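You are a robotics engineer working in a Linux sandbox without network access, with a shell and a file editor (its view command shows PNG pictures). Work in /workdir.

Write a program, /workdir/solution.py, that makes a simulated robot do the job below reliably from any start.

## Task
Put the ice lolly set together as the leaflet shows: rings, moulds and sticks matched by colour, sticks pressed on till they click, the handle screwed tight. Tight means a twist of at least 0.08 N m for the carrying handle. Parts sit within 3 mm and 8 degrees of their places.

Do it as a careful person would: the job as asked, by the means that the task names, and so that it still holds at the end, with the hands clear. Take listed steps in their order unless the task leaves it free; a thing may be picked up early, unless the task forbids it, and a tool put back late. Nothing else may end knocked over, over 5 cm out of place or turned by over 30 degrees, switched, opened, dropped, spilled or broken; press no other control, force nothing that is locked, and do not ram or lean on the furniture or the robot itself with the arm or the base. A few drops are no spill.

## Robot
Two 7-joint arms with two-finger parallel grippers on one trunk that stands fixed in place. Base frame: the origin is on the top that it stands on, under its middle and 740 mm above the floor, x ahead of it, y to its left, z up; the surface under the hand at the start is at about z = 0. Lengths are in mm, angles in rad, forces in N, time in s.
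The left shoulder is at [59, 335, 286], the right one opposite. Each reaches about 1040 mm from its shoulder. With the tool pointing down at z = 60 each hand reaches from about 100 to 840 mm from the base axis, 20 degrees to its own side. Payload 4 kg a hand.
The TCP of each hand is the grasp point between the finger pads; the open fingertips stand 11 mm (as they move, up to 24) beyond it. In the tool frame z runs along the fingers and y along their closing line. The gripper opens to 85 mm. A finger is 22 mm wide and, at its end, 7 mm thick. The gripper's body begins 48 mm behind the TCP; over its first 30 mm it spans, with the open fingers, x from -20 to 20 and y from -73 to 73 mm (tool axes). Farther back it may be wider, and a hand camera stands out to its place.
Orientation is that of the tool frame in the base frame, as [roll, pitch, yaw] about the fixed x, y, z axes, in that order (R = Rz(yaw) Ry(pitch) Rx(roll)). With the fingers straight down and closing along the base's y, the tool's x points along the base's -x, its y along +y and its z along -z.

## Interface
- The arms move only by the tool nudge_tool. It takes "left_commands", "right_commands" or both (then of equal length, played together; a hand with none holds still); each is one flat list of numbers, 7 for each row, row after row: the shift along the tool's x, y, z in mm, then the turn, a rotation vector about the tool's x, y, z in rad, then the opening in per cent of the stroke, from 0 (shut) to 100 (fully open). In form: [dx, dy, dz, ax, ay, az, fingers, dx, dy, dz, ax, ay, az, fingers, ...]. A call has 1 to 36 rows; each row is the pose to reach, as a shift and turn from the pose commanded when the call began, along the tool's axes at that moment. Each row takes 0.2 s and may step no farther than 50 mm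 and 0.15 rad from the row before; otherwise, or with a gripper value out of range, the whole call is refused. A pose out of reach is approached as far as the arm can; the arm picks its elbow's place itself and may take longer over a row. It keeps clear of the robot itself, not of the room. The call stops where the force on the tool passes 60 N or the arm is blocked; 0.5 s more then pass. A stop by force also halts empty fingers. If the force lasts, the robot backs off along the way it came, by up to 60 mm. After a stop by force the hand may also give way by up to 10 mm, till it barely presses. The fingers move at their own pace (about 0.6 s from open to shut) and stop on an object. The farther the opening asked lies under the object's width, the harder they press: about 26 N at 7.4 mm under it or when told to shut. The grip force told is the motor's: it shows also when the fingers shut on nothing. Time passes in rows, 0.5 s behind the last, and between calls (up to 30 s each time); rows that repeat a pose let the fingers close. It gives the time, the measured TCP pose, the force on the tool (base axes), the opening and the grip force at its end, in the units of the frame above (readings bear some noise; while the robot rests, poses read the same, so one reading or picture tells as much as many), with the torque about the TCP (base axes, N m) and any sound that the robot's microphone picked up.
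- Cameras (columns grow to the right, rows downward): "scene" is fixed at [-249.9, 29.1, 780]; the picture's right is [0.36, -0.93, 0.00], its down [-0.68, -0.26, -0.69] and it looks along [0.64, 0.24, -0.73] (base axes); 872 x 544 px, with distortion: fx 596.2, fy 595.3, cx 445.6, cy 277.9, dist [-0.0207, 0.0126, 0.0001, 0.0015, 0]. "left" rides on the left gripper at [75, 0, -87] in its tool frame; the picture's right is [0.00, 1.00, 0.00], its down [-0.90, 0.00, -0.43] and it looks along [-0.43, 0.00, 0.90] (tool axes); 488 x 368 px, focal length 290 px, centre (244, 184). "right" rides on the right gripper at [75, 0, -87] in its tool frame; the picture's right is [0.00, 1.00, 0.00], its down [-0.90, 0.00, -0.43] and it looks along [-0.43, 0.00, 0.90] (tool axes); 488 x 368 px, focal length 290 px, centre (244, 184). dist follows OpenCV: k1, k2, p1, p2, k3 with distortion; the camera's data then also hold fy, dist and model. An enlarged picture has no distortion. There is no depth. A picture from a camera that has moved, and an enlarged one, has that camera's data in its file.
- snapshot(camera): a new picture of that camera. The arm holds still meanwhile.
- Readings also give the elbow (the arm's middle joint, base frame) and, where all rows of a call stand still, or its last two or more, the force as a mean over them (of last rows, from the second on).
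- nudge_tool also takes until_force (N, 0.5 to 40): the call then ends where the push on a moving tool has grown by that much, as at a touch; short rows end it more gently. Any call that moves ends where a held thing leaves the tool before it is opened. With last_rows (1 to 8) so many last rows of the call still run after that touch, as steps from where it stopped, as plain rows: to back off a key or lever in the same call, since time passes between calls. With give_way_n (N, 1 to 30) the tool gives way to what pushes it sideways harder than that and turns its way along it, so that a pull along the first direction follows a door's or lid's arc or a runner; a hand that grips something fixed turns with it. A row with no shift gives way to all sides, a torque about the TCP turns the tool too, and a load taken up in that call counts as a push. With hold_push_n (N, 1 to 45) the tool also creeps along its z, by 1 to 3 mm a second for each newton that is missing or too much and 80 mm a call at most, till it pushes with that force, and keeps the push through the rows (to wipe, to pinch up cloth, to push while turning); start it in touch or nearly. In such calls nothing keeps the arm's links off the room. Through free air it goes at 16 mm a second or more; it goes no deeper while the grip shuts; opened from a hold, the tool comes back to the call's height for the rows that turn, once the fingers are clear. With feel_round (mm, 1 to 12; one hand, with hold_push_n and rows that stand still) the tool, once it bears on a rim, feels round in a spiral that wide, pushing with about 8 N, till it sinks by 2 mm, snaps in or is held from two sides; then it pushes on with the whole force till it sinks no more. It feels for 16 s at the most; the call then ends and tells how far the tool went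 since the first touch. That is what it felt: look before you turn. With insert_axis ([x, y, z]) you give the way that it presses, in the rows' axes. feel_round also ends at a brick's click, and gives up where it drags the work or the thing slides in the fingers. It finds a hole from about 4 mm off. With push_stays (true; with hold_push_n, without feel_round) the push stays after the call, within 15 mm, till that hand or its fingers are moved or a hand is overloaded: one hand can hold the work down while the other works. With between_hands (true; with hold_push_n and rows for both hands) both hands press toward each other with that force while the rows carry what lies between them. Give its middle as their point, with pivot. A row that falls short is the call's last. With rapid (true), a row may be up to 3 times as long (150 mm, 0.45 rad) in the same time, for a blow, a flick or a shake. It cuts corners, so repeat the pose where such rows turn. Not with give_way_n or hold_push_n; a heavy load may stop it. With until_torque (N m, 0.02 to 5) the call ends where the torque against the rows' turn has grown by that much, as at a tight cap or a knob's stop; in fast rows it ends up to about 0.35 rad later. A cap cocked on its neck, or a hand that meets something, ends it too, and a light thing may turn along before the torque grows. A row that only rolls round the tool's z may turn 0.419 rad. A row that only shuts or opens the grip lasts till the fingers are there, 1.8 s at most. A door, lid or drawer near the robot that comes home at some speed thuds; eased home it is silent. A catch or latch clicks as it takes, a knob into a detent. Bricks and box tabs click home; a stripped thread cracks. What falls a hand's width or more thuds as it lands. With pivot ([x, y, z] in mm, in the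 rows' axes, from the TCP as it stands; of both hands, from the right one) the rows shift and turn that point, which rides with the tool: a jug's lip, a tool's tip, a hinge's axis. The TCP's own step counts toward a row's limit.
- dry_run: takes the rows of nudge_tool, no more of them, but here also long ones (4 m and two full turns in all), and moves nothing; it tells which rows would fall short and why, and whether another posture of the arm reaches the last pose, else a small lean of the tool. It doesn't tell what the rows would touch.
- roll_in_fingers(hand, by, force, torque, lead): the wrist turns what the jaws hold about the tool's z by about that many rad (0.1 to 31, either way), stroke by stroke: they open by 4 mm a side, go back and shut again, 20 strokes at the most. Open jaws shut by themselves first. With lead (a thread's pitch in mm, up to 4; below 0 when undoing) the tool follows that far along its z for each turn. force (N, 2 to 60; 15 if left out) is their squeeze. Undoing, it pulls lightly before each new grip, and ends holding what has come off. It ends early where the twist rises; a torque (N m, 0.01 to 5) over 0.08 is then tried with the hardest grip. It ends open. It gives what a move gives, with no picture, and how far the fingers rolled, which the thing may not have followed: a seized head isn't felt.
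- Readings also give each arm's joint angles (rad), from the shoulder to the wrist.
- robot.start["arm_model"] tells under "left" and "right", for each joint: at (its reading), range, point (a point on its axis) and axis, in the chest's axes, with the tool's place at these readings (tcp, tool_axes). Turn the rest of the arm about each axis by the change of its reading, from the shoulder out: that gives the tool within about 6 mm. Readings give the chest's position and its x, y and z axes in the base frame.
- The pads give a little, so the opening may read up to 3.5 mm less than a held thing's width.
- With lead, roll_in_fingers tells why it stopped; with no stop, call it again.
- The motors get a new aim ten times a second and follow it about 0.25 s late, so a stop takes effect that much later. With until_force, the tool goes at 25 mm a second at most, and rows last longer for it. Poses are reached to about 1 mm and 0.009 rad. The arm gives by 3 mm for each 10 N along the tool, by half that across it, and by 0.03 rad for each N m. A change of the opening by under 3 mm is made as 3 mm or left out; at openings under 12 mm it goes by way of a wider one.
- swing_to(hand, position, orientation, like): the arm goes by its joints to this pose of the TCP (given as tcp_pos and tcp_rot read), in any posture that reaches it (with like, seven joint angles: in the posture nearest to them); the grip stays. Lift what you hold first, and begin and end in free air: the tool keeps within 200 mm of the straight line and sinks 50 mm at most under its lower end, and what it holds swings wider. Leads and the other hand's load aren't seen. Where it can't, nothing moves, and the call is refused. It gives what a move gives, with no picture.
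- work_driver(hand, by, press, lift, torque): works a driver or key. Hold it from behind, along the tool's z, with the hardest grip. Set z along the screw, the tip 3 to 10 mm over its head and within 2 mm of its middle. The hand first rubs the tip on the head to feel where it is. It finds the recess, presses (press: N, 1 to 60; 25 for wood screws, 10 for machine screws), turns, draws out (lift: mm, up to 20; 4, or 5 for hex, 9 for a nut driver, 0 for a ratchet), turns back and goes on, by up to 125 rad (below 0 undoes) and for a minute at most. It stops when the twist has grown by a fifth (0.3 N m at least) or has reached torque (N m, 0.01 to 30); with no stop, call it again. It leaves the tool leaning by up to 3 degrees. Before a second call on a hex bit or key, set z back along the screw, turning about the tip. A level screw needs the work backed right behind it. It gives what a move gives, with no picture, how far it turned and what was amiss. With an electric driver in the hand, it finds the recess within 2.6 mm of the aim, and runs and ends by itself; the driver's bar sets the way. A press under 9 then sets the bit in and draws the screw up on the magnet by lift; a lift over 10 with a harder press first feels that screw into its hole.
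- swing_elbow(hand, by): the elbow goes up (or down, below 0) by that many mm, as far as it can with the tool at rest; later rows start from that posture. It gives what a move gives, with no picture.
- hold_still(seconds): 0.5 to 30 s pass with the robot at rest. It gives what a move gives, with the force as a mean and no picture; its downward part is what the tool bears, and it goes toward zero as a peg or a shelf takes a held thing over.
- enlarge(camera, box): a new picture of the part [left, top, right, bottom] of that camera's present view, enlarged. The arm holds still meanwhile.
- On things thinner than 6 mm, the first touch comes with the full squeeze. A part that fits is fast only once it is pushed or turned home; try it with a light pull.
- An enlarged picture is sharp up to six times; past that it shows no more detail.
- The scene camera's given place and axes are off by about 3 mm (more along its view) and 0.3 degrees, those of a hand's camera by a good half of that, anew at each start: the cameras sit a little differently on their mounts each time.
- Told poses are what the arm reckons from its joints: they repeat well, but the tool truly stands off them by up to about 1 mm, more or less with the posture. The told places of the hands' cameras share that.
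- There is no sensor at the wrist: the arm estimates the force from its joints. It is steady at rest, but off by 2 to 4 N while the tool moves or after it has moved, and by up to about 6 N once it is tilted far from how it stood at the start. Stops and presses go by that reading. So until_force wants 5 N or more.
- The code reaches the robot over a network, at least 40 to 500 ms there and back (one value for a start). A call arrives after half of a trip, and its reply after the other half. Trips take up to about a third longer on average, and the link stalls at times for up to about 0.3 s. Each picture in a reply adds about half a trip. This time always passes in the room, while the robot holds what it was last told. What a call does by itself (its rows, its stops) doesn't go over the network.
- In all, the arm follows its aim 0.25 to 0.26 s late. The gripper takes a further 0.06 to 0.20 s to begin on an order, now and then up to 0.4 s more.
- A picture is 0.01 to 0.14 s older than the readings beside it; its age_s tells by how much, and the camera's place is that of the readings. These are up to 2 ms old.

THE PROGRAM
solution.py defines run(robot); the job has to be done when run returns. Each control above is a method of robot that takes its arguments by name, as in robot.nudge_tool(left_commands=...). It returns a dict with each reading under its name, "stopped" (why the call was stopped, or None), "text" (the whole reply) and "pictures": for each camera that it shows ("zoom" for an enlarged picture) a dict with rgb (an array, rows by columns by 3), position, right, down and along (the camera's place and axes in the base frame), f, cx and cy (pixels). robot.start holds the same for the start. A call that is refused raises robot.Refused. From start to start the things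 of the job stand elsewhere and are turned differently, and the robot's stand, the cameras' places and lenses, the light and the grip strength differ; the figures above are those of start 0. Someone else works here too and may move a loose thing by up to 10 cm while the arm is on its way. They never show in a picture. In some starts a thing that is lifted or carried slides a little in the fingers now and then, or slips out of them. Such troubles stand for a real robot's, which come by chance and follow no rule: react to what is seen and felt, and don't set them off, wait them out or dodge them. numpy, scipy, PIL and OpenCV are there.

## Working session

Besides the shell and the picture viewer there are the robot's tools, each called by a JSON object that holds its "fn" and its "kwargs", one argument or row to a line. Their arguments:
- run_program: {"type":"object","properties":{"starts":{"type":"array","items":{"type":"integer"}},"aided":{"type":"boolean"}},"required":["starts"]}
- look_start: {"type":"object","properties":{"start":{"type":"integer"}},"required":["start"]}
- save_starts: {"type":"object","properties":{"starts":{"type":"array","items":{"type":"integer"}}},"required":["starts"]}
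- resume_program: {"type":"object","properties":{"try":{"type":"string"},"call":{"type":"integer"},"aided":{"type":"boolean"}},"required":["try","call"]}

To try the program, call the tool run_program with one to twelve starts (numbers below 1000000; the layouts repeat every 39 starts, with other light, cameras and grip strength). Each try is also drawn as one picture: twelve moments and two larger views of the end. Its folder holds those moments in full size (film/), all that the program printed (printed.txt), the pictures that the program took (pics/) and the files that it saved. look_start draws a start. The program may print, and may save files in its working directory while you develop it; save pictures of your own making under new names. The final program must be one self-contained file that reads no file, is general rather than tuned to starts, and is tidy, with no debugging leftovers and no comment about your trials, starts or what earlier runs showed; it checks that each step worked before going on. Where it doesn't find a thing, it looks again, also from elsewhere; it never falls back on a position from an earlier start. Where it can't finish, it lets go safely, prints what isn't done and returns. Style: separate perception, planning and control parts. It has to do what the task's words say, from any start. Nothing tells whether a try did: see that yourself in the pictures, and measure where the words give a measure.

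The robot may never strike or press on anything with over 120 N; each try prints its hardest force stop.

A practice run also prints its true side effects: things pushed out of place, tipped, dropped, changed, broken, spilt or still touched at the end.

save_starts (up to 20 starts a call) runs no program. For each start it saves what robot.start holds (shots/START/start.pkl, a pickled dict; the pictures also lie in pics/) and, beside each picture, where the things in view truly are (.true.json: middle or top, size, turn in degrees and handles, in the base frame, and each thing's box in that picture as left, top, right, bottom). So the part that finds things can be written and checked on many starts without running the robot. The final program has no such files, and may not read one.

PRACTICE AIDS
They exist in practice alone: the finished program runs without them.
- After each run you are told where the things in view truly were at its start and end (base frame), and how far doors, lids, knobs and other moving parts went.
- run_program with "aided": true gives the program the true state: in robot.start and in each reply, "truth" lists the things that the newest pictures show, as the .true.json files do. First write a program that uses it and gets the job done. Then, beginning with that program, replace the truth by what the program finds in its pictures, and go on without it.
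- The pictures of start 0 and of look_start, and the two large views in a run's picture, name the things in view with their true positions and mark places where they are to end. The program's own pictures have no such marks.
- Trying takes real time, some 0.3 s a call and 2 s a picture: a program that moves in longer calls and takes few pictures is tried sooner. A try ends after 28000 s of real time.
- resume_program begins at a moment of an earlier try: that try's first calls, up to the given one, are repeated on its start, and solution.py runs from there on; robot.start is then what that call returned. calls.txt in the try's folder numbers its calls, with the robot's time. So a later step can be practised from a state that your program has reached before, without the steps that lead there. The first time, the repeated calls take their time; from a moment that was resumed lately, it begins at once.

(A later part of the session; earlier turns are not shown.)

```bash
cd /workdir; cat src/30_find.py src/35_scene.py
```

```text
# ======================================================================================
# Perception: finding things in a set of pictures
# ======================================================================================

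SURE = 0.7                        # the support from which on a part isn't looked for any more


class Volume:
    """For each cell of the space over the table, the mean of the tints that the pictures show there."""

    USUAL, WIDE = np.array([[(-20, -440, 0), (800, 720, 176)], [(-220, -520, 0), (980, 1040, 176)]], float)
    CELL = 4.0

    def __init__(self, views, fixtures, wide=False):
        self.low, high = self.WIDE if wide else self.USUAL
        self.shape = ((high - self.low) / self.CELL).astype(int)
        self.values = np.zeros((*self.shape[[2, 1, 0]], len(TINTS)), np.float32)
        blocks = [solid.corners() for solid in solids_of(fixtures) if isinstance(solid, Box)]
        images = [without_white(view, fixtures) for view in views]
        self.seen = np.full(self.values.shape[:3], 0.5, np.float32)
        for layer, (values, seen) in enumerate(zip(self.values, self.seen)):
            for view, image in zip(views, images):
                tints, weight = self.layer(view, image, layer * self.CELL, blocks)
                values += tints * weight[..., None]
                seen += weight
            values /= seen[..., None]

    def layer(self, view, image, z, blocks):
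        """A picture's tints laid on the level z, and where it sees that level past the blocks."""
        camera, size = view.camera, tuple(self.shape[:2])
        lens = np.array([[view.focal, 0, view.centre[0]], [0, view.focal, view.centre[1]], [0, 0, 1]])
        warp = lens @ camera.rot.T @ np.column_stack([self.CELL * X, self.CELL * Y, self.low + z * UP - camera.pos])
        tints, weight = (cv2.warpPerspective(source, warp, size, flags=cv2.INTER_LINEAR | cv2.WARP_INVERSE_MAP)
                         for source in (image, view.open))
        weight *= warp[2, 0] * np.arange(size[0]) + warp[2, 1] * np.arange(size[1])[:, None] + warp[2, 2] > 0
        for corners in blocks:
            above = part_above(corners, z + 1)
            if len(above) and above[:, 2].max() < camera.pos[2] - 20:
                shadow = camera.pos + (above - camera.pos) * (camera.pos[2] - z) / (camera.pos[2] - above[:, 2:])
                cells = np.round((shadow - self.low)[:, :2] / self.CELL).astype(np.int32)
                cv2.fillConvexPoly(weight, cv2.convexHull(cells), 0)
        return tints, weight

    def read(self, points, tints):
        cells = np.clip(((points - self.low) / self.CELL + 0.5).astype(int), 0, self.shape - 1)
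        return self.values[cells[..., 2], cells[..., 1], cells[..., 0], tints]

    def places(self, chosen):
        """The places of the cells chosen by a mask that begins at the table."""
        return self.low + self.CELL * np.argwhere(chosen)[:, ::-1]


def without_white(view, fixtures):
    """A picture's tints, less the white of the leaflet and the stand."""
    keep = np.ones(view.open.shape, np.float32)
    for fixture in fixtures:
        if fixture.kind in ("leaflet", "stand"):
            points = fixture.solids[0].outline(view.camera.pos)[0]
            view.blank(keep, points[view.camera.local(points)[:, 2] > 20])
    return np.dstack([view.tints[..., :-1], view.tints[..., -1] * cv2.erode(keep, np.ones((5, 5)))])


def part_above(corners, z):
    """Points whose hull is the part of a convex body that lies above the level z."""
    high, low = corners[corners[:, 2] > z], corners[corners[:, 2] <= z]
    share = (high[:, None, 2:] - z) / (high[:, None, 2:] - low[:, 2:])
    return np.vstack([high, (high[:, None] + share * (low - high[:, None])).reshape(-1, 3)])


def distinct(things, apart, most):
    kept = []
    for thing in things:
        if all(thing.offset_from(other) > apart for other in kept):
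            kept.append(thing)
            if len(kept) == most:
                break
    return kept


def propose_fixture(kind, volume, taken):
    """Likely places of a fixture: where its outline has its tints just inside, and not just outside."""
    probes = []
    for solid in FIXTURES[kind]:
        if solid.tint:
            points, normals = solid.outline(1e4 * UP)
            step = 1.0 if solid.tint in COLOURS else 0.3 if "board" in kind else 0.6
            probes += [(point - 3 * normal, point + 5 * normal, TINTS.index(solid.tint), step)
                       for point, normal in zip(points, normals) if point[2] < 150]
    inside, outside, tints, steps = map(np.array, zip(*probes[::len(probes) // 70]))
    border, (width, height) = 60, volume.shape[:2]
    layer = cache(lambda z, tint: np.pad(volume.values[z, ..., tint], border, "edge"))
    best, yaws = np.zeros((2, height, width), np.float32)
    for yaw in np.arange(0, 2 * np.pi, np.radians(2 if kind == "leaflet" else 3)):
        cells = np.round(np.array([inside, outside]) @ turn(UP, yaw).T / volume.CELL).astype(int) + (border, border, 0)
        score = np.zeros_like(best)
        for (x, y, z), (u, v, _), tint, step in zip(*cells, tints, steps):
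            rise = layer(z, tint)[y:y + height, x:x + width] - layer(z, tint)[v:v + height, u:u + width]
            score += np.clip(rise / np.float32(step), -0.3, 1)
        yaws[score > best] = yaw
        best = np.maximum(best, score)
    peaks = np.argwhere(best == ndimage.maximum_filter(best, 7))
    peaks = sorted(peaks, key=lambda peak: -best[tuple(peak)])[:60]
    things = [Thing(kind, "pale", flat_pose(*(volume.low[:2] + volume.CELL * np.array([x, y])), yaws[y, x]),
                    best[y, x] / len(tints)) for y, x in peaks]
    return [thing for thing in things if gaps(taken, thing.pose.apply(inside * 0.85 + UP)).min() > 0][:4]


@cache
def part_template(kind):
    """Points about a part's middle, for each of its slices: five within it, then one on either side."""
    profile = PROFILES[kind]
    heights = np.array([*np.linspace(4, profile.length - 4, 9), *([54, 55, 56] if kind == "stick" else [])])
    radii = profile.radius_at(heights)[:, None, None]
    within, beside = np.array([0 * X, X, -X, Y, -Y]) * (radii - 4), np.array([Y, -Y]) * (radii + 6)
    return np.concatenate([within, beside], 1) + (heights[:, None, None] - profile.length / 2) * UP


def best_of_each_region(states, scores, count):
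    regions = np.round(states[:, :2] / 40) @ (1000, 1)
    order = np.lexsort((-scores, regions))
    chosen = order[np.arange(len(order)) - np.searchsorted(regions[order], regions[order]) < count]
    chosen = chosen[np.argsort(-scores[chosen])[:1500]]
    return states[chosen], scores[chosen]


def propose_parts(kind, colour, volume, fixtures, solids, rng):
    """Likely poses of parts of one kind and colour: first those in the fixtures' sockets, then the loose ones.

    Random poses (middle and axis) walk uphill, towards having the tint within them and not beside them."""
    template, half = part_template(kind), PROFILES[kind].length / 2
    places = volume.places(volume.values[..., TINTS.index(colour)] > 0.4)
    places = places[(gaps(solids, places, far=9) > (8 if colour == "pale" else 2)) & (places[:, 2] < 130)]
    if not len(places):
        return []

    def score(states):
        points = axial_pose(states[:, :3], states[:, 3:]).apply(template.reshape(-1, 3))
        tints = volume.read(points, TINTS.index(colour)).reshape(len(states), -1, 7)
        return (tints[..., :5].mean(-1) - (1.0 if colour == "pale" else 0.5) * tints[..., 5:].max(-1)).mean(-1)

    count = 80000 if colour == "pale" else 16000
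    states = np.hstack([rng.choice(places, count) + rng.normal(0, 4, (count, 3)), unit(rng.normal(size=(count, 3)))])
    states, scores = best_of_each_region(states, np.concatenate([*map(score, np.split(states, 16))]), 25)
    for step in np.geomspace(5, 0.7, 50):
        tried = states + step * np.array([1, 1, 1, 0.04, 0.04, 0.04]) * rng.standard_normal(states.shape)
        tried_scores = score(tried)
        better = tried_scores > scores
        states[better], scores[better] = tried[better], tried_scores[better]
    states, scores = best_of_each_region(states, scores, 8)
    upright = np.array([(*(foot + half * UP), *UP) for fixture in fixtures for foot in sockets(kind, fixture)])
    best = [*(upright[(score(upright) > 0.2) | (kind == "handle")] if len(upright) else []), *states[scores > 0.25 * scores[0]]]
    return distinct((Thing(kind, colour, axial_pose(state[:3] - half * unit(state[3:]), state[3:]))
                     for state in best), 18, 50)


def fixture_choices(kind, views, volume, taken):
    """The places of a fixture that the pictures bear out, each with its merit."""
    guesses = propose_fixture(kind, volume, taken)
    fits = [(guess, *fit([guess], views, taken, reaches=(10, 7, 4, 2.5))) for guess in guesses
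            if guess.support > 0.55 * guesses[0].support]
    return {thing: guess.support + thing.support for guess, thing in fits if thing.support > 0.3}


def find_fixtures(views, eyes):
    """The fixtures that the pictures show, by kind.

    The stand comes first and sets the cameras' mounts right; the boards look much alike and are chosen as a pair."""
    found = {}
    for kinds in (["stand"], ["leaflet"], ["stick board", "mould board"]):
        volume, taken = Volume(views, list(found.values())), solids_of(found.values())
        merits = [fixture_choices(kind, views, volume, taken) for kind in kinds]
        choices = [things for things in itertools.product(*merits)
                   if all(norm(a.pose.pos - b.pose.pos) > 150 for a, b in itertools.combinations(things, 2))]
        for thing in max(choices, key=lambda things: sum(map(dict.get, merits, things)), default=()):
            found[thing.kind], = fit([thing], views, taken, reaches=(4, 2.5), eyes=eyes if thing.kind == "stand" else ())
    return found


def rivals(a, b):
    """Whether two parts claim the same room; a stick may stand in a mould, and a part on the stand."""
    if {a.kind, b.kind} == {"mould", "stick"}:
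        mould, stick = (a, b) if a.kind == "mould" else (b, a)
        if mould.axis @ stick.axis > 0.9 and norm(stick.at(53) - mould.at(mould.length)) < 14:
            return False
    return a.offset_from(b) < 12 or any((gaps(one.solids, other.skin(), far=1) < -1.5).mean() > 0.06
                                        for one, other in ((a, b), (b, a)))


def pick_out(candidates):
    """The best borne-out parts, no more than the set has of each, and no two in the same room."""
    parts = []
    for part in sorted(candidates, key=lambda part: -part.support):
        wanted = sum(other.name == part.name for other in parts) < COUNTS[part.kind]
        if wanted and part.support > 0.3 and not any(rivals(part, other) for other in parts):
            parts.append(part)
    return parts


def sunk(part, fixtures, solids):
    """How deep a part that stands in no socket reaches into the solids."""
    return 0.0 if holder_of(part, fixtures) else -gaps(solids, part.skin(), far=1).min()


def afloat(part, fixtures):
    """Whether a part hangs in the air, higher than it could lie on another."""
    return not holder_of(part, fixtures) and gaps([TABLE, *solids_of(fixtures)], part.skin()).min() > 25


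def teetering(part, props):
    """Whether a part is at a slant at which it can't rest, with none of these solids near enough to prop it."""
    return 0.45 < abs(part.axis[2]) < 0.97 and gaps(props, part.skin()).min() > 12


def brought_down(part, views, fixtures, solids):
    """A part that seems to hover, as one seen from afar may, is put on what is under it if the pictures allow."""
    drop = gaps(solids, part.skin()).min()
    if drop < 4 or holder_of(part, fixtures):
        return part
    lower, = fit([part.placed(part.pose.shifted(-drop * UP))], views, solids, (9, 6, 4, 2.5), CLOSE_UP_LYING)
    return lower if lower.support > part.support - 0.1 else part


def settled(part, fixtures, solids):
    """The part, moved a little up or down till it just bears on what is under it."""
    if holder := holder_of(part, fixtures):
        socket = min(sockets(part.kind, holder), key=lambda socket: norm(socket - part.pose.pos))
        if holder.kind != "stand":
            return part.placed(part.pose.shifted((socket - part.pose.pos) * UP))
        return part if part.kind == "handle" else part.placed(axial_pose(socket))
    lifts = np.arange(-4, 4.1, 0.5)
    free = gaps(solids, part.skin() + lifts[:, None, None] * UP, far=2).min(-1) > -0.3
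    return part.placed(part.pose.shifted(lifts[free.argmax()] * UP)) if free[-1] and not free[0] else part


def flipped(part):
    """The part turned end for end; a stick's disc stays where it is."""
    return part.placed(axial_pose(part.at(111 if part.kind == "stick" else part.length), -part.axis))


def toppled_handles(stand):
    """Poses of a handle that leans across the stand, knob between two sticks; against its white, no tint shows them."""
    frames = [stand.pose @ Pose(np.zeros(3), turn(UP, angle)) for angle in np.radians(range(30, 360, 60))]
    feet = np.array([(-38, 0, 17), (-25, 22, 17), (-25, -22, 17), (-8, 30, 17), (-8, -30, 17)], float)
    return [Thing("handle", "pale", frame @ axial_pose(foot, (48, 0, 107) - foot)) for frame in frames for foot in feet]


def find_parts(views, volume, fixtures, solids, certain, likely):
    """The parts, besides the certain ones, that the pictures show among these fixtures and other solids."""
    solids, rng = [*solids, *solids_of(fixtures)], np.random.default_rng(0)
    certain = [replace(part, support=1.0) for part in certain]
    candidates = [*certain, *(part for part in fit(likely, views, solids + solids_of(certain)) if part.support > SURE - 0.15)]
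    for colour, kind in [*itertools.product(COLOURS[::-1], ("mould", "stick")), ("pale", "handle")]:
        tries = 12
        for guess in propose_parts(kind, colour, volume, fixtures, solids, rng):
            sure = [part for part in pick_out(candidates) if part.support > SURE]
            if not tries or sum(part.name == guess.name for part in sure) == COUNTS[kind]:
                break
            if sunk(guess, fixtures, solids) > 13 or afloat(guess, fixtures) or any(rivals(guess, part) for part in sure):
                continue
            tries -= 1
            fitted = fit([guess], views, solids + solids_of(sure), reaches=(9, 6, 4, 2.5))
            if fitted[0].support > 0.3 and not holder_of(fitted[0], fixtures):
                fitted += fit([flipped(fitted[0])], views, solids + solids_of(sure), reaches=(9, 6, 4, 2.5))
            candidates += [part for part in fitted if sunk(part, fixtures, solids) < 4.5]
    others = [part for part in pick_out(candidates) if part.kind != "handle"]
    if not any(part.kind == "handle" and part.support > SURE for part in candidates):
        for guess in toppled_handles(next(fixture for fixture in fixtures if fixture.kind == "stand")):
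            candidates += [part for part in fit([guess], views, solids + solids_of(others), reaches=(9, 6, 4, 2.5))
                           if sunk(part, fixtures, solids) < 4.5]
    props = solids_of([*fixtures, *others])
    candidates = [part for part in candidates if part.kind != "handle" or part.support > SURE or not teetering(part, props)]
    return [part for part in pick_out(candidates) if part not in certain]


def find_wall(volume, leaflet):
    """The wall behind the leaflet: it begins at the line where the table's wood gives way to a paler tint."""
    along, across = np.arange(-800, 800, 8.0)[:, None], np.arange(90, 320, 4.0)[:, None, None]
    best, wall = -np.inf, None
    for skew in np.radians(np.arange(-20, 21)):
        frame = leaflet.pose @ Pose(np.zeros(3), turn(UP, skew))
        pale = volume.read(frame.apply(along * X + across * Y), TINTS.index("pale")).mean(-1)
        steps = pale[4:] - pale[:-4]
        if steps.max() > best:
            best, start = steps.max(), across[steps.argmax()].item()
            wall = Box.spanning((-1500, start, 0), (1500, start + 300, 1500), frame, None)
    return wall


def find_bare_table(volume):
    """Places on a coarse grid where there is nothing but the table's wood for 90 mm round."""
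    bare = (np.abs(volume.values[0]).sum(-1) < 0.3) & (volume.seen[0] > 1)
    roomy = ndimage.distance_transform_edt(np.pad(bare, 1))[1:-1, 1:-1] * volume.CELL > 90
    grid = np.zeros_like(roomy)
    grid[::5, ::5] = True
    return volume.places((roomy & grid)[None])


def find_clutter(volume, solids):
    """Balls round the broad patches of colour on the table that are none of these solids."""
    patches = ndimage.binary_opening(volume.values[0, ..., :len(COLOURS)].max(-1) > 0.7, iterations=4)
    places = volume.places(patches[None])[::10]
    places = places[gaps(solids, places, far=60) > 50]
    return [Balls(places + 15 * UP, np.full(len(places), 35.0))] if len(places) else []


# ======================================================================================
# Perception: the scene as far as it is known
# ======================================================================================

SEEN = 0.45                       # the support from which on a close picture is taken to show a thing
GLIMPSED = 0.3                    # the same for a part that is known to have been there
TALLEST = 280.0                   # nothing on the table reaches higher


class Seat(NamedTuple):
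    """A place on the stand: for a mould or a stick at one of the rings, or for the handle."""
    kind: str
    index: int = 0

    @property
    def colour(self):
        return "pale" if self.kind == "handle" else RING_COLOURS[self.index]


SEATS = [*(Seat(kind, ring) for kind in ("mould", "stick") for ring in range(6)), Seat("handle")]


class Scene:
    """The fixtures, the parts that are in no hand, and the surroundings."""

    def __init__(self, columns):
        self.robot = [*MAST, *columns]
        self.fixtures, self.parts = {}, []
        self.fastened = set()     # the seats whose stick has clicked, or whose handle is tight
        self.surroundings = [replace(TABLE, pose=TABLE.pose.shifted(TALLEST * UP))]       # till it has been seen
        self.bare = np.zeros((0, 3))

    @property
    def stand(self):
        return self.fixtures["stand"]

    def solids(self, *without):
        things = [thing for thing in (*self.fixtures.values(), *self.parts) if thing not in without]
        return [*self.surroundings, *self.robot, *solids_of(things)]

    def seated(self, seat):
        """The part as it is to stand in a seat."""
        return Thing(seat.kind, seat.colour, axial_pose(sockets(seat.kind, self.stand)[seat.index]))

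    def seat_of(self, part):
        if holder_of(part, [self.stand]):
            seat = Seat(part.kind, int(norm(sockets(part.kind, self.stand) - part.pose.pos).argmin()))
            return seat if seat.colour == part.colour else None
        return None

    def occupants(self):
        return {seat: part for part in self.parts if (seat := self.seat_of(part))}

    def loose(self):
        return [part for part in self.parts if not self.seat_of(part)]

    def settled(self, part, instead_of):
        return settled(part, self.fixtures.values(), self.solids(instead_of))

    def revise(self, old, new):
        self.parts[self.parts.index(old)] = new

    def move_stand(self, stand):
        """Takes the stand, with all that it carries, to be as newly found."""
        change = stand.pose @ self.stand.pose.inverse()
        for part in self.occupants().values():
            self.revise(part, part.carried(change))
        self.fixtures["stand"] = replace(stand, load=())

    def check_part(self, part, views):
        """Fits a part to close pictures and returns it as they have it, or None if they don't show it."""
        if seat := self.seat_of(part):
            return self.occupants()[seat] if self.check_stand(views) and self.shows(seat, views) else None
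        spread = CLOSE_UP_STANDING if part.axis[2] > 0.99 else CLOSE_UP_LYING
        found, = fit([part], views, self.solids(part), reaches=(9, 6, 4, 2), spread=spread)
        newest, = fit([found], views[-1:], self.solids(part), reaches=(2.5,), spread=IN_ITS_SEAT)
        if found.support < SEEN or newest.support < GLIMPSED:
            return None
        found = self.settled(found, part)
        self.revise(part, found)
        return found

    def check_stand(self, views):
        """Fits the stand and its load to close pictures; tells whether they agree with its being there."""
        occupants = self.occupants()
        load = tuple(self.seated(seat).carried(self.stand.pose.inverse()) for seat in occupants if seat.kind != "handle")
        around = self.solids(self.stand, *(part for part in occupants.values() if part.kind != "handle"))
        stand, = fit([replace(self.stand, load=load)], views, around, reaches=(8, 5, 3, 2), spread=CLOSE_UP_FIXTURE)
        if stand.support > SEEN:
            self.move_stand(stand)
        ring_tops = sockets("mould", stand) + RING.length * UP
        return stand.support > SEEN or np.any([view.covers(ring_tops) for view in views], 0).sum() < 3

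    def shows(self, seat, views):
        """Whether the pictures bear out the part in a seat; a stick vouches for the mould that it hides."""
        occupants = self.occupants()
        if seat.kind == "mould" and Seat("stick", seat.index) in occupants and self.shows(Seat("stick", seat.index), views):
            return True
        found, = fit([occupants[seat]], views, self.solids(occupants[seat]), reaches=(4, 2.5), spread=IN_ITS_SEAT)
        return found.support > GLIMPSED

    def take_in(self, views, eyes, held, wide):
        """Finds everything but the parts held anew in pictures of the whole table; tells whether they show the fixtures."""
        found = find_fixtures(views, eyes)
        if "stand" in found and "stand" in self.fixtures:
            stand = found.pop("stand")
            if stand.pose.rot[:, 0] @ self.stand.pose.rot[:, 0] < 0:       # it looks the same from opposite sides
                stand = stand.placed(Pose(stand.pose.pos, stand.pose.rot @ turn(UP, np.pi)))
            self.move_stand(stand)
        self.fixtures.update(found)
        if len(self.fixtures) < len(FIXTURES):
            return False
        fixtures = list(self.fixtures.values())
        volume = Volume(views, fixtures, wide)
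        riders = [part for seat, part in self.occupants().items() if self.shows(seat, views)]
        parts = find_parts(views, volume, fixtures, [TABLE, *self.robot], [*riders, *held], self.loose())
        things = fit([*fixtures, *parts], views, [*self.robot, *solids_of(riders)], reaches=(3, 2), eyes=eyes)
        self.fixtures, self.parts = dict(zip(self.fixtures, things)), [*riders, *things[len(fixtures):]]
        self.surroundings = [TABLE, find_wall(volume, self.fixtures["leaflet"]),
                             *find_clutter(volume, [*self.robot, *solids_of(things)])]
        self.parts = [self.settled(brought_down(part, views, fixtures, self.solids(part)), part) for part in self.parts]
        self.fastened &= set(self.occupants())
        self.bare = find_bare_table(volume)
        return True


def check_held(held, view, tool, around):
    """The part in the fingers, in the tool frame, as a picture taken at this tool pose has it.

    One picture leaves much open, so the part is taken to sit as before unless another place explains clearly more."""
    def fitted(change, reaches, spread):
        return fit([held.carried(tool @ change)], [view], around, reaches, spread, tool.rot)[0]

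    kept = fitted(ORIGIN, (4, 2.5, 1.5), IN_THE_FINGERS)
    if kept.support > 0.92:
        return kept.carried(tool.inverse())
    alike = [solid for solid in around if solid.tint == held.colour and isinstance(solid, Turned)]
    pixel = norm(tool.pos - view.camera.pos) / view.focal
    evidence = (2 * ramp(view.tints[..., TINTS.index(held.colour)], 0.1, 0.5) - 1) * view.open * view.beside(alike, 1)
    trust = 0.02 if held.colour == "pale" else 0.3                # in its tint; white in shade looks like wood

    def merit(part):
        """The outline borne out and the area of the right tint covered, less a toll for having moved."""
        area = (evidence * (1 - view.beside(part.solids))).sum() * pixel ** 2
        toll = 0 if part is kept else 13 + part.offset_from(kept)
        return 100 * part.support + trust * area - (0.15 + 2 * trust) * toll

    down, grip = unit(tool.rot[2] * (-1, 0, -1)), np.array([0, 0, 12.0])
    changes = [Pose(grip - turn(Y, pivot) @ grip + slide, turn(Y, pivot)) for pivot in (0, 0.25, -0.25, 0.5, -0.5)
               for slide in (0 * X, 9 * down, 18 * down, 9 * held.axis, -9 * held.axis)]
    moved = [part for change in changes if (part := fitted(change, (8, 5, 3, 1.5), SLID_IN_THE_FINGERS)).support > SEEN]
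    return max([kept, *moved], key=merit).carried(tool.inverse())
```

```bash
cd /workdir; cat src/40_kin.py src/50_route.py src/52_holds.py
```

```text
# ======================================================================================
# Planning: kinematics
# ======================================================================================

class Kinematics:
    """One arm as the robot describes it; joint vectors may be stacked along a first axis."""

    SWIVELS = np.radians([0, 20, -20, 40, -40, 60, -60])          # of the elbow, from its highest place
    AWKWARDNESS = np.tile(1.5 * SWIVELS ** 2, 2)                  # of each of postures()

    def __init__(self, model, chest):
        self.reference = np.array(model["at"])
        self.limits = np.array(model["range"])
        self.limits[0] = np.clip(self.limits[0], -2.4, 2.4)       # the arm isn't to swing round behind the robot
        self.points = chest.apply(np.array(model["point"]))
        self.axes = unit(np.array(model["axis"]) @ chest.rot.T)
        axes = Rotation.from_matrix(np.array(model["tool_axes"]).T).as_matrix()
        self.tool = chest @ Pose(np.array(model["tcp"]), axes)
        tool, points, axes = self.chain(np.zeros((1, 7)))
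        self.signs = np.sign(axes[0].sum(-1))
        self.roll_sign = np.sign(axes[0, 6] @ tool.rot[0, :, 2])
        self.upright_tool = tool.rot[0]
        self.shoulder = np.array([*points[0, 0, :2], points[0, 1, 2]])
        self.column = Turned(axial_pose(self.shoulder * (1, 1, 0)), COLUMN, None)
        self.upper, self.fore, self.wrist = np.diff([*points[0, 1::2, 2], tool.pos[0, 2]])

    def chain(self, q):
        """The tool's poses, and a point and the direction of each joint's axis."""
        rot, shift = np.broadcast_to(np.eye(3), (len(q), 3, 3)), np.zeros((len(q), 3))
        points, axes = [], []
        for point, axis, angle in zip(self.points, self.axes, (q - self.reference).T):
            points.append(rot @ point + shift)
            axes.append(rot @ axis)
            rot = rot @ turn(axis, angle)
            shift = points[-1] - rot @ point
        return Pose(shift, rot) @ self.tool, np.stack(points, 1), np.stack(axes, 1)

    def forward(self, q):
        return self.chain(np.atleast_2d(q))[0][0]

    def room(self, q):
        """How far the tightest joint is from its stop; a straight elbow counts as a stop too."""
        room = np.minimum(q - self.limits[:, 0], self.limits[:, 1] - q)
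        room[..., 3] = np.minimum(room[..., 3] + 0.08, (q[..., 3] - 0.25) * 0.8)
        return room.min(-1)

    def postures(self, tool):
        """Nearly exact joint solutions (N, M, 7) for tool poses (N), and which of them exist (N, M)."""
        reach = tool.pos - self.wrist * tool.rot[..., 2] - self.shoulder
        span = norm(reach)[:, None]
        bend = (span ** 2 - self.upper ** 2 - self.fore ** 2) / (2 * self.upper * self.fore)
        along = unit(reach)[:, None]
        above = unit(UP - along * along[..., 2:])
        out = np.cos(self.SWIVELS)[:, None] * above + np.sin(self.SWIVELS)[:, None] * np.cross(along, above)
        lean = np.clip((span ** 2 + self.upper ** 2 - self.fore ** 2) / (2 * span * self.upper), -1, 1)[..., None]
        upper = lean * along + np.sqrt(1 - lean ** 2) * out
        a1, a2 = np.arctan2(upper[..., 1], upper[..., 0]), np.arccos(np.clip(upper[..., 2], -1, 1))
        rot = turn(UP, a1) @ turn(Y, a2)
        fore = np.einsum("nmji,nmj->nmi", rot, reach[:, None] - self.upper * upper)
        a3 = np.arctan2(fore[..., 1], fore[..., 0])
        a4 = np.broadcast_to(np.arccos(np.clip(bend, -1, 1)), a3.shape)
        rest = np.swapaxes(rot @ turn(UP, a3) @ turn(Y, a4), -1, -2) @ (tool.rot @ self.upright_tool.T)[:, None]
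        a5, a6 = np.arctan2(rest[..., 1, 2], rest[..., 0, 2]), np.arccos(np.clip(rest[..., 2, 2], -1, 1))
        a7 = np.arctan2(rest[..., 2, 1], -rest[..., 2, 0])
        over = np.abs(a3) > np.pi / 2             # the upper arm leans back, past the upright
        a1, a2, a3 = a1 + np.pi * over, np.where(over, -a2, a2), a3 + np.pi * over
        q = np.concatenate([np.stack([a1, a2, a3, a4, *wrist], -1)
                            for wrist in ((a5, a6, a7), (a5 + np.pi, -a6, a7 + np.pi))], 1)
        q = wrap(q * self.signs)
        return q, (np.abs(bend) < 1) & (self.room(q) > 0)

    def solve(self, tool, q, rounds=8):
        """Joints for a tool pose by least motion from q, or None where they don't get there."""
        q = np.array(q, float)
        for _ in range(rounds):
            now, points, axes = self.chain(q[None])
            error = np.concatenate([(tool.pos - now.pos[0]) / 300, to_rotvec(tool.rot @ now.rot[0].T)])
            if norm(error) < 1e-3:
                return q
            jacobian = np.hstack([np.cross(axes[0], now.pos - points[0]) / 300, axes[0]]).T
            step = jacobian.T @ np.linalg.solve(jacobian @ jacobian.T + 1e-4 * np.eye(6), error)
            q += step * min(1, 0.4 / np.abs(step).max())
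        return None

    def balls(self, q):
        """Spheres that fill the upper arm (five), the forearm (five) and, roughly, the hand (three)."""
        tool, points, _ = self.chain(q)
        t = np.linspace(0.2, 1, 5)[:, None]
        shoulder, elbow, wrist = (points[:, i, None] for i in (1, 3, 5))
        centres = [shoulder + t * (elbow - shoulder), elbow + t * (wrist - elbow),
                   tool.apply(np.array([(0, 0, -215), (25, 0, -125), (0, 0, -35)]))]
        return np.concatenate(centres, 1), np.array([62.0] * 5 + [56, 52, 50, 50, 54] + [52, 80, 65])

    def alike(self, q, other):
        """Whether two postures are much the same; joints whose axes are in line may make up for each other."""
        centres, apart = self.balls(np.array([q, other]))[0], np.abs(q - other)
        return apart.max() < 0.25 or (apart[5] < 0.25 and norm(centres[0] - centres[1]).max() < 40)

    def body(self, q):
        """The arm in one posture, as a solid."""
        centres, radii = self.balls(q[None])
        return Balls(centres[0], radii)


# ======================================================================================
# Planning: room for an arm, and routes through it
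# ======================================================================================

class Space:
    """Where one arm may go among solids and beside the other arm. Joint vectors are stacked along a first axis."""

    MARGIN = 25.0                                                 # kept on a route, where its ends allow
    LEVERS = np.array([700, 700, 450, 550, 350, 350, 110])        # the farthest anything moves for each rad

    def __init__(self, kinematics, solids, other_arm):
        self.kinematics, self.solids, self.other_arm = kinematics, solids, other_arm
        self.beside_column = [solid for solid in solids if solid is not kinematics.column]

    def link_gaps(self, q):
        """The least gap of the arm's links to the solids, of the hand to its own upper arm, and between the arms."""
        centres, radii = self.kinematics.balls(q)
        own = norm(centres[:, -3:, None] - centres[:, None, :5]) - radii[-3:, None] - radii[:5]
        return np.min([gaps(self.beside_column, centres[:, :-3], radii[:-3], far=60).min(-1), own.min((1, 2)),
                       gaps([self.other_arm], centres, radii, far=60).min(-1)], 0)

    def arm_gaps(self, q, balls):
        """The least gap of the whole arm, whose hand and load fill these balls."""
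        centres, radii = balls
        hand = gaps(self.solids, self.kinematics.chain(q)[0].apply(centres), radii, far=self.MARGIN + 5).min(-1)
        return np.minimum(hand, self.link_gaps(q) - 5)

    def posture_costs(self, q):
        """What joint vectors cost for being near a joint's stop or near the solids; infinite if too near."""
        room, gap = self.kinematics.room(q), self.link_gaps(q)
        costs = 3 * ramp(room, 0.45, 0.05) ** 2 + 3 * ramp(gap, 60, 15) ** 2
        return np.where((room > 0.07) & (gap > 15), costs, np.inf)

    def best_postures(self, tools, before, laden=False):
        """For each row of tool poses (N, K) the posture that serves them all best: cost and joints (N, K, 7).

        The arm comes from the joints before (N, 7); with a load it isn't to swing far."""
        count, along = tools.pos.shape[:2]
        q, exists = self.kinematics.postures(Pose(tools.pos.reshape(-1, 3), tools.rot.reshape(-1, 3, 3)))
        q, exists = q.reshape(count, along, -1, 7), exists.reshape(count, along, -1)
        costs = np.full(exists.shape, np.inf)
        steady = np.broadcast_to((exists.all(1) & (np.ptp(q, axis=1).max(-1) < 1.2))[:, None], exists.shape)
        costs[steady] = self.posture_costs(q[steady])
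        swing = np.abs(q[:, 0] - before[:, None])
        costs = costs.max(1) + self.kinematics.AWKWARDNESS + 0.12 * swing.max(-1)
        costs += laden * np.maximum(swing[..., :6].max(-1) - 1.2, 0)
        best = costs.argmin(1)
        return costs[np.arange(count), best], q[np.arange(count), :, best]

    def raised(self, q):
        """Postures that have the tool straight above where it is at q."""
        tool, found = self.kinematics.forward(q), []
        for height in (50, 120, 220):
            q = self.kinematics.solve(tool.shifted(height * UP), q)
            if q is None:
                break
            found.append(q)
        return found

    def scattered(self, near, count, rng):
        """Random postures: some round those given, some between them, some anywhere high over the table."""
        one, other = rng.choice(near, (2, count))
        between = one + rng.random((count, 7)) * (other - one)
        places = self.kinematics.shoulder * (0, 0.6, 0) + rng.uniform((150, -350, 280), (550, 350, 520), (count, 3))
        axes = frame_about(unit(rng.normal(0, 0.35, (count, 3)) - UP)) @ turn(UP, rng.uniform(0, 2 * np.pi, count))
        q, exists = self.kinematics.postures(Pose(places, axes))
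        anywhere = q[np.arange(count), (rng.random(exists.shape) * exists).argmax(1)]
        return np.vstack([one, between, anywhere]) + rng.normal(0, 0.25, (3 * count, 7))

    def route(self, start, goal, balls, rng):
        """Postures from start to goal between which the joints may swing evenly, or None."""
        ends, halfway = np.array([start, goal]), (start + goal) / 2
        end_gaps = self.arm_gaps(ends, balls)
        near = np.array([halfway, *self.raised(start), *self.raised(goal), *self.raised(halfway)])
        for margin, count in ((self.MARGIN, 0), (self.MARGIN, 25), (0.8 * self.MARGIN, 60), (0.5 * self.MARGIN, 120)):

            def is_clear(q):
                away = np.abs(q[:, None] - ends) @ self.LEVERS
                return self.arm_gaps(q, balls) > np.minimum(margin, (np.minimum(end_gaps - 3, 10) + 0.05 * away).min(-1))

            nodes = np.vstack([near, self.scattered(near, count, rng)]) if count else near
            path = self.shortest(np.vstack([ends, nodes[(self.kinematics.room(nodes) > 0.05) & is_clear(nodes)]]), is_clear)
            if path is not None:
                return path
        return None

    def shortest(self, nodes, is_clear):
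        """The shortest clear path from the first node to the second; a swing is checked only once it is wanted."""
        steps = np.abs(nodes[:, None] - nodes)
        lengths, checked = steps.max(-1) + steps @ self.LEVERS / 1000 + 0.3, set()
        for _ in range(500):
            before, path = dijkstra(lengths, indices=1, return_predecessors=True)[1], [0]
            if before[0] < 0:
                break
            while path[-1] != 1:
                path.append(before[path[-1]])
            for a, b in set(zip(path, path[1:])) - checked:
                along = np.linspace(nodes[a], nodes[b], int(steps[a, b] @ self.LEVERS / 16) + 5)
                if not (is_clear(along[2::4]).all() and is_clear(along).all()):
                    lengths[a, b] = lengths[b, a] = 0
                    break
                checked.add((a, b))
            else:
                return nodes[path]
        return None


# ======================================================================================
# Planning: ways to hold a part, and to get at it
# ======================================================================================

STANDOFF = 110.0                  # a straight way in or out is this long
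PUSHER_GAP = 16.0                 # the shut fingers' middle comes down this far behind a part
# The straight stretches that the fingers may take a part by: from, to.
SHANKS = {"mould": [(62, 78)], "stick": [(59, 93), (4, 48)], "handle": [(111, 127), (34, 105), (0, 16)]}


@dataclass(eq=False)
class Hold:
    tool: Pose                    # in the part's frame
    slant: float                  # of the fingers to the part; 0 is straight from its top
    width: int
    cost: float
    firm: bool                    # whether the shank held stays outside when the part is seated


def make_hold(kind, shank, height, slant, depth):
    """The fingers round a shank, with the part's axis at this height depth mm beyond the TCP; None if that fails."""
    profile = PROFILES[kind]
    width = round(2 * float(profile.radius_at(np.mean(shank))))
    tool = Pose(height * UP, turn(Y, np.pi + slant)).backed(depth)
    x, _, z = tool.local(np.outer(np.arange(*shank), UP)).T
    bite = np.minimum(11 - np.abs(x), np.minimum(fingertip(width) - z, z + 12))
    centres, radii = gripper_balls(width + 4)
    swept = np.vstack([tool.backed(by).apply(centres) for by in (-1, 6, 15, 30)])
    if bite.max() < 4 or gaps([Turned(ORIGIN, profile)], swept, np.tile(radii, 4)).min() < 0.5:
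        return None
    return Hold(tool, slant, width, 2 * ramp(bite.max(), 10, 3) ** 2 + ramp((bite > 0).sum(), 16, 6), shank[0] > 30)


@cache
def axial_holds(kind):
    """The hold straight from the top, which presses and screws."""
    return [make_hold(kind, SHANKS[kind][0], {"mould": 74, "stick": 84.5, "handle": 129}[kind], 0.0, 0)]


@cache
def all_holds(kind):
    holds = list(axial_holds(kind))
    for shank, slant, depth in itertools.product(SHANKS[kind], np.radians(range(15, 151, 15)), (6, 12, 16, 20)):
        for height in np.linspace(shank[0] + 8, shank[1] - 8, 1 + (shank[1] - shank[0]) // 20):
            holds += [make_hold(kind, shank, height, side * slant, depth) for side in (1, -1)]
    return [hold for hold in holds if hold]


def ways_out(part, solids):
    """The directions in which a part comes away, the freest first; none where something lies on it."""
    ways = unit([UP, *(UP + lean * heading(angle) for lean in (0.3, 0.8) for angle in np.arange(8) * np.pi / 4)])
    lifts = np.array([3, 6, 10, 16, 25, 40, 60, 85, STANDOFF])
    gap = gaps(solids, part.skin() + (ways[:, None] * lifts[:, None])[:, :, None], far=8).min(-1)
    room = gaps(solids, part.middle + STANDOFF * ways, far=90)
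    merit = gap.mean(-1) + 0.04 * room + 6 * ways[:, 2]
    return [ways[k] for k in np.argsort(-merit) if gap[k].min() > -2]


def crowding(tools, moves, width, solids):
    """What tool poses (N) cost for how near the gripper comes to the solids when it shifts by moves (..., 3)."""
    centres, radii = gripper_balls(width)
    wanted = np.interp(centres[:, 2], (-130, -30, 10), (22, 10, 6))
    grazing = 2 * UP              # the fingertips may come down to what a part lies on
    gap = gaps(solids, tools.apply(centres)[:, None] + (moves + grazing)[..., None, :], radii, far=wanted.max())
    share = (gap / wanted).min((1, 2), initial=1)
    return np.where(share > 0.22, 6 * (1 - share) ** 2, np.inf)


@dataclass(eq=False)
class Access:
    """How an arm gets at a part in one pose: the bare hand comes and goes along the fingers, the part along way."""
    hand: str
    part: Thing
    hold: Hold
    tool: Pose
    opening: float
    way: np.ndarray
    backed: np.ndarray            # the joints at the far end of either way
    lifted: np.ndarray
    cost: float

    def tool_at(self, part):
        """The tool's pose for the same hold on the part, when that is found to lie a little differently."""
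        spin = rotation_onto(self.part.axis, part.axis)
        return Pose(part.pose.pos + spin @ (self.tool.pos - self.part.pose.pos), spin @ self.tool.rot)


def free_tools(part, holds, way, solids, sift):
    """The spins of holds of one width that leave the gripper room: the holds' indices, tools, openings, costs.

    With sift, only the most promising of the holds that slant alike is followed up at each spin."""
    width, steps = holds[0].width, np.array([0, 12, 30, 60, STANDOFF])[:, None]
    spins = np.radians(np.arange(0, 360, 15 if part.axis[2] > 0.8 else 7.5))
    tools = part.pose @ Pose(np.zeros((len(spins), 3)), turn(UP, spins)) @ Pose(
        np.array([[hold.tool.pos] for hold in holds]), np.array([[hold.tool.rot] for hold in holds]))
    downward = tools.rot[..., 2, 2] < -0.1
    promise = np.full(downward.shape, np.inf)
    promise[downward] = crowding(tools[downward], 0 * UP, width + 7, solids)
    if sift:
        promise += [[hold.cost] for hold in holds]
        slants = np.array([hold.slant for hold in holds])
        for alike in slants == np.unique(slants)[:, None]:
            promise[alike[:, None] & (promise > promise[alike].min(0))] = np.inf
    index, spin = np.nonzero(np.isfinite(promise))
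    tools = tools[index, spin]
    carrying = crowding(tools, steps * way, width, solids)
    costs, openings = np.full(len(index), np.inf), np.zeros(len(index))
    for opening, narrowness in ((width + 20, 0), (width + 12, 0.6), (width + 7, 1.8)):
        rest = np.flatnonzero(costs > carrying + narrowness)
        bare = crowding(tools[rest], -steps * tools.rot[rest, None, :, 2], opening, solids)
        tried = np.maximum(carrying[rest], bare) + narrowness
        openings[rest[tried < costs[rest]]] = opening
        costs[rest] = np.minimum(costs[rest], tried)
    costs += 0.8 * np.arccos(np.clip(-tools.rot[:, 2, 2], -1, 1)) ** 2
    free = np.isfinite(costs)
    return index[free], tools[free], openings[free], costs[free]


@dataclass(eq=False)
class Shove:
    """The shut fingers come down behind a part that they can't take, and push it away."""
    hand: str
    part: Thing
    tool: Pose
    by: np.ndarray
    backed: np.ndarray            # the joints at the far end of the way in
    cost: float


def free_run(part, way, solids):
    """How far a part can slide along a level way without coming up against something, up to 60 mm."""
    runs = np.arange(0, 71, 5)
    gap = gaps(solids, part.skin() + 2 * UP + (runs[:, None] * way)[:, None], far=1).min(-1)
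    return runs[gap < min(gap[0], 0) - 1].min(initial=70) - 10


def pushers(part, way, run, solids):
    """Tool poses behind a part from which the shut fingers have room to push it so far along a way, and their costs."""
    skin = part.skin() - part.middle
    in_line = skin[np.abs(skin @ np.cross(UP, way)) < 14]
    tip = part.middle + ((in_line @ way).min() - PUSHER_GAP) * way + skin[:, 2].min() * UP
    leans = [ORIGIN.rot, *(turn(heading(k * np.pi / 3), lean) for lean in (0.3, 0.7) for k in range(6))]
    poses = [(tip + lift * UP, lean @ pointing_down(k * np.pi / 4)) for lift in (3, 11) for lean in leans for k in range(8)]
    tools = Pose(*map(np.array, zip(*poses))).backed(fingertip(0))
    back = -np.array([0, 12, 30, 60, STANDOFF])[:, None] * tools.rot[:, None, :, 2]
    push = np.linspace(0, run + PUSHER_GAP, 7)[:, None] * way
    costs = np.max([crowding(tools, back, 0, [*solids, *part.solids]), crowding(tools, push, 0, solids),
                    crowding(tools, push[-1] + back, 0, solids)], 0)
    costs += 0.8 * np.arccos(np.clip(-tools.rot[:, 2, 2], -1, 1)) ** 2 + 0.1 * (tools.backed(-fingertip(0)).pos - tip)[:, 2]
    return tools[np.isfinite(costs)], costs[np.isfinite(costs)]
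```

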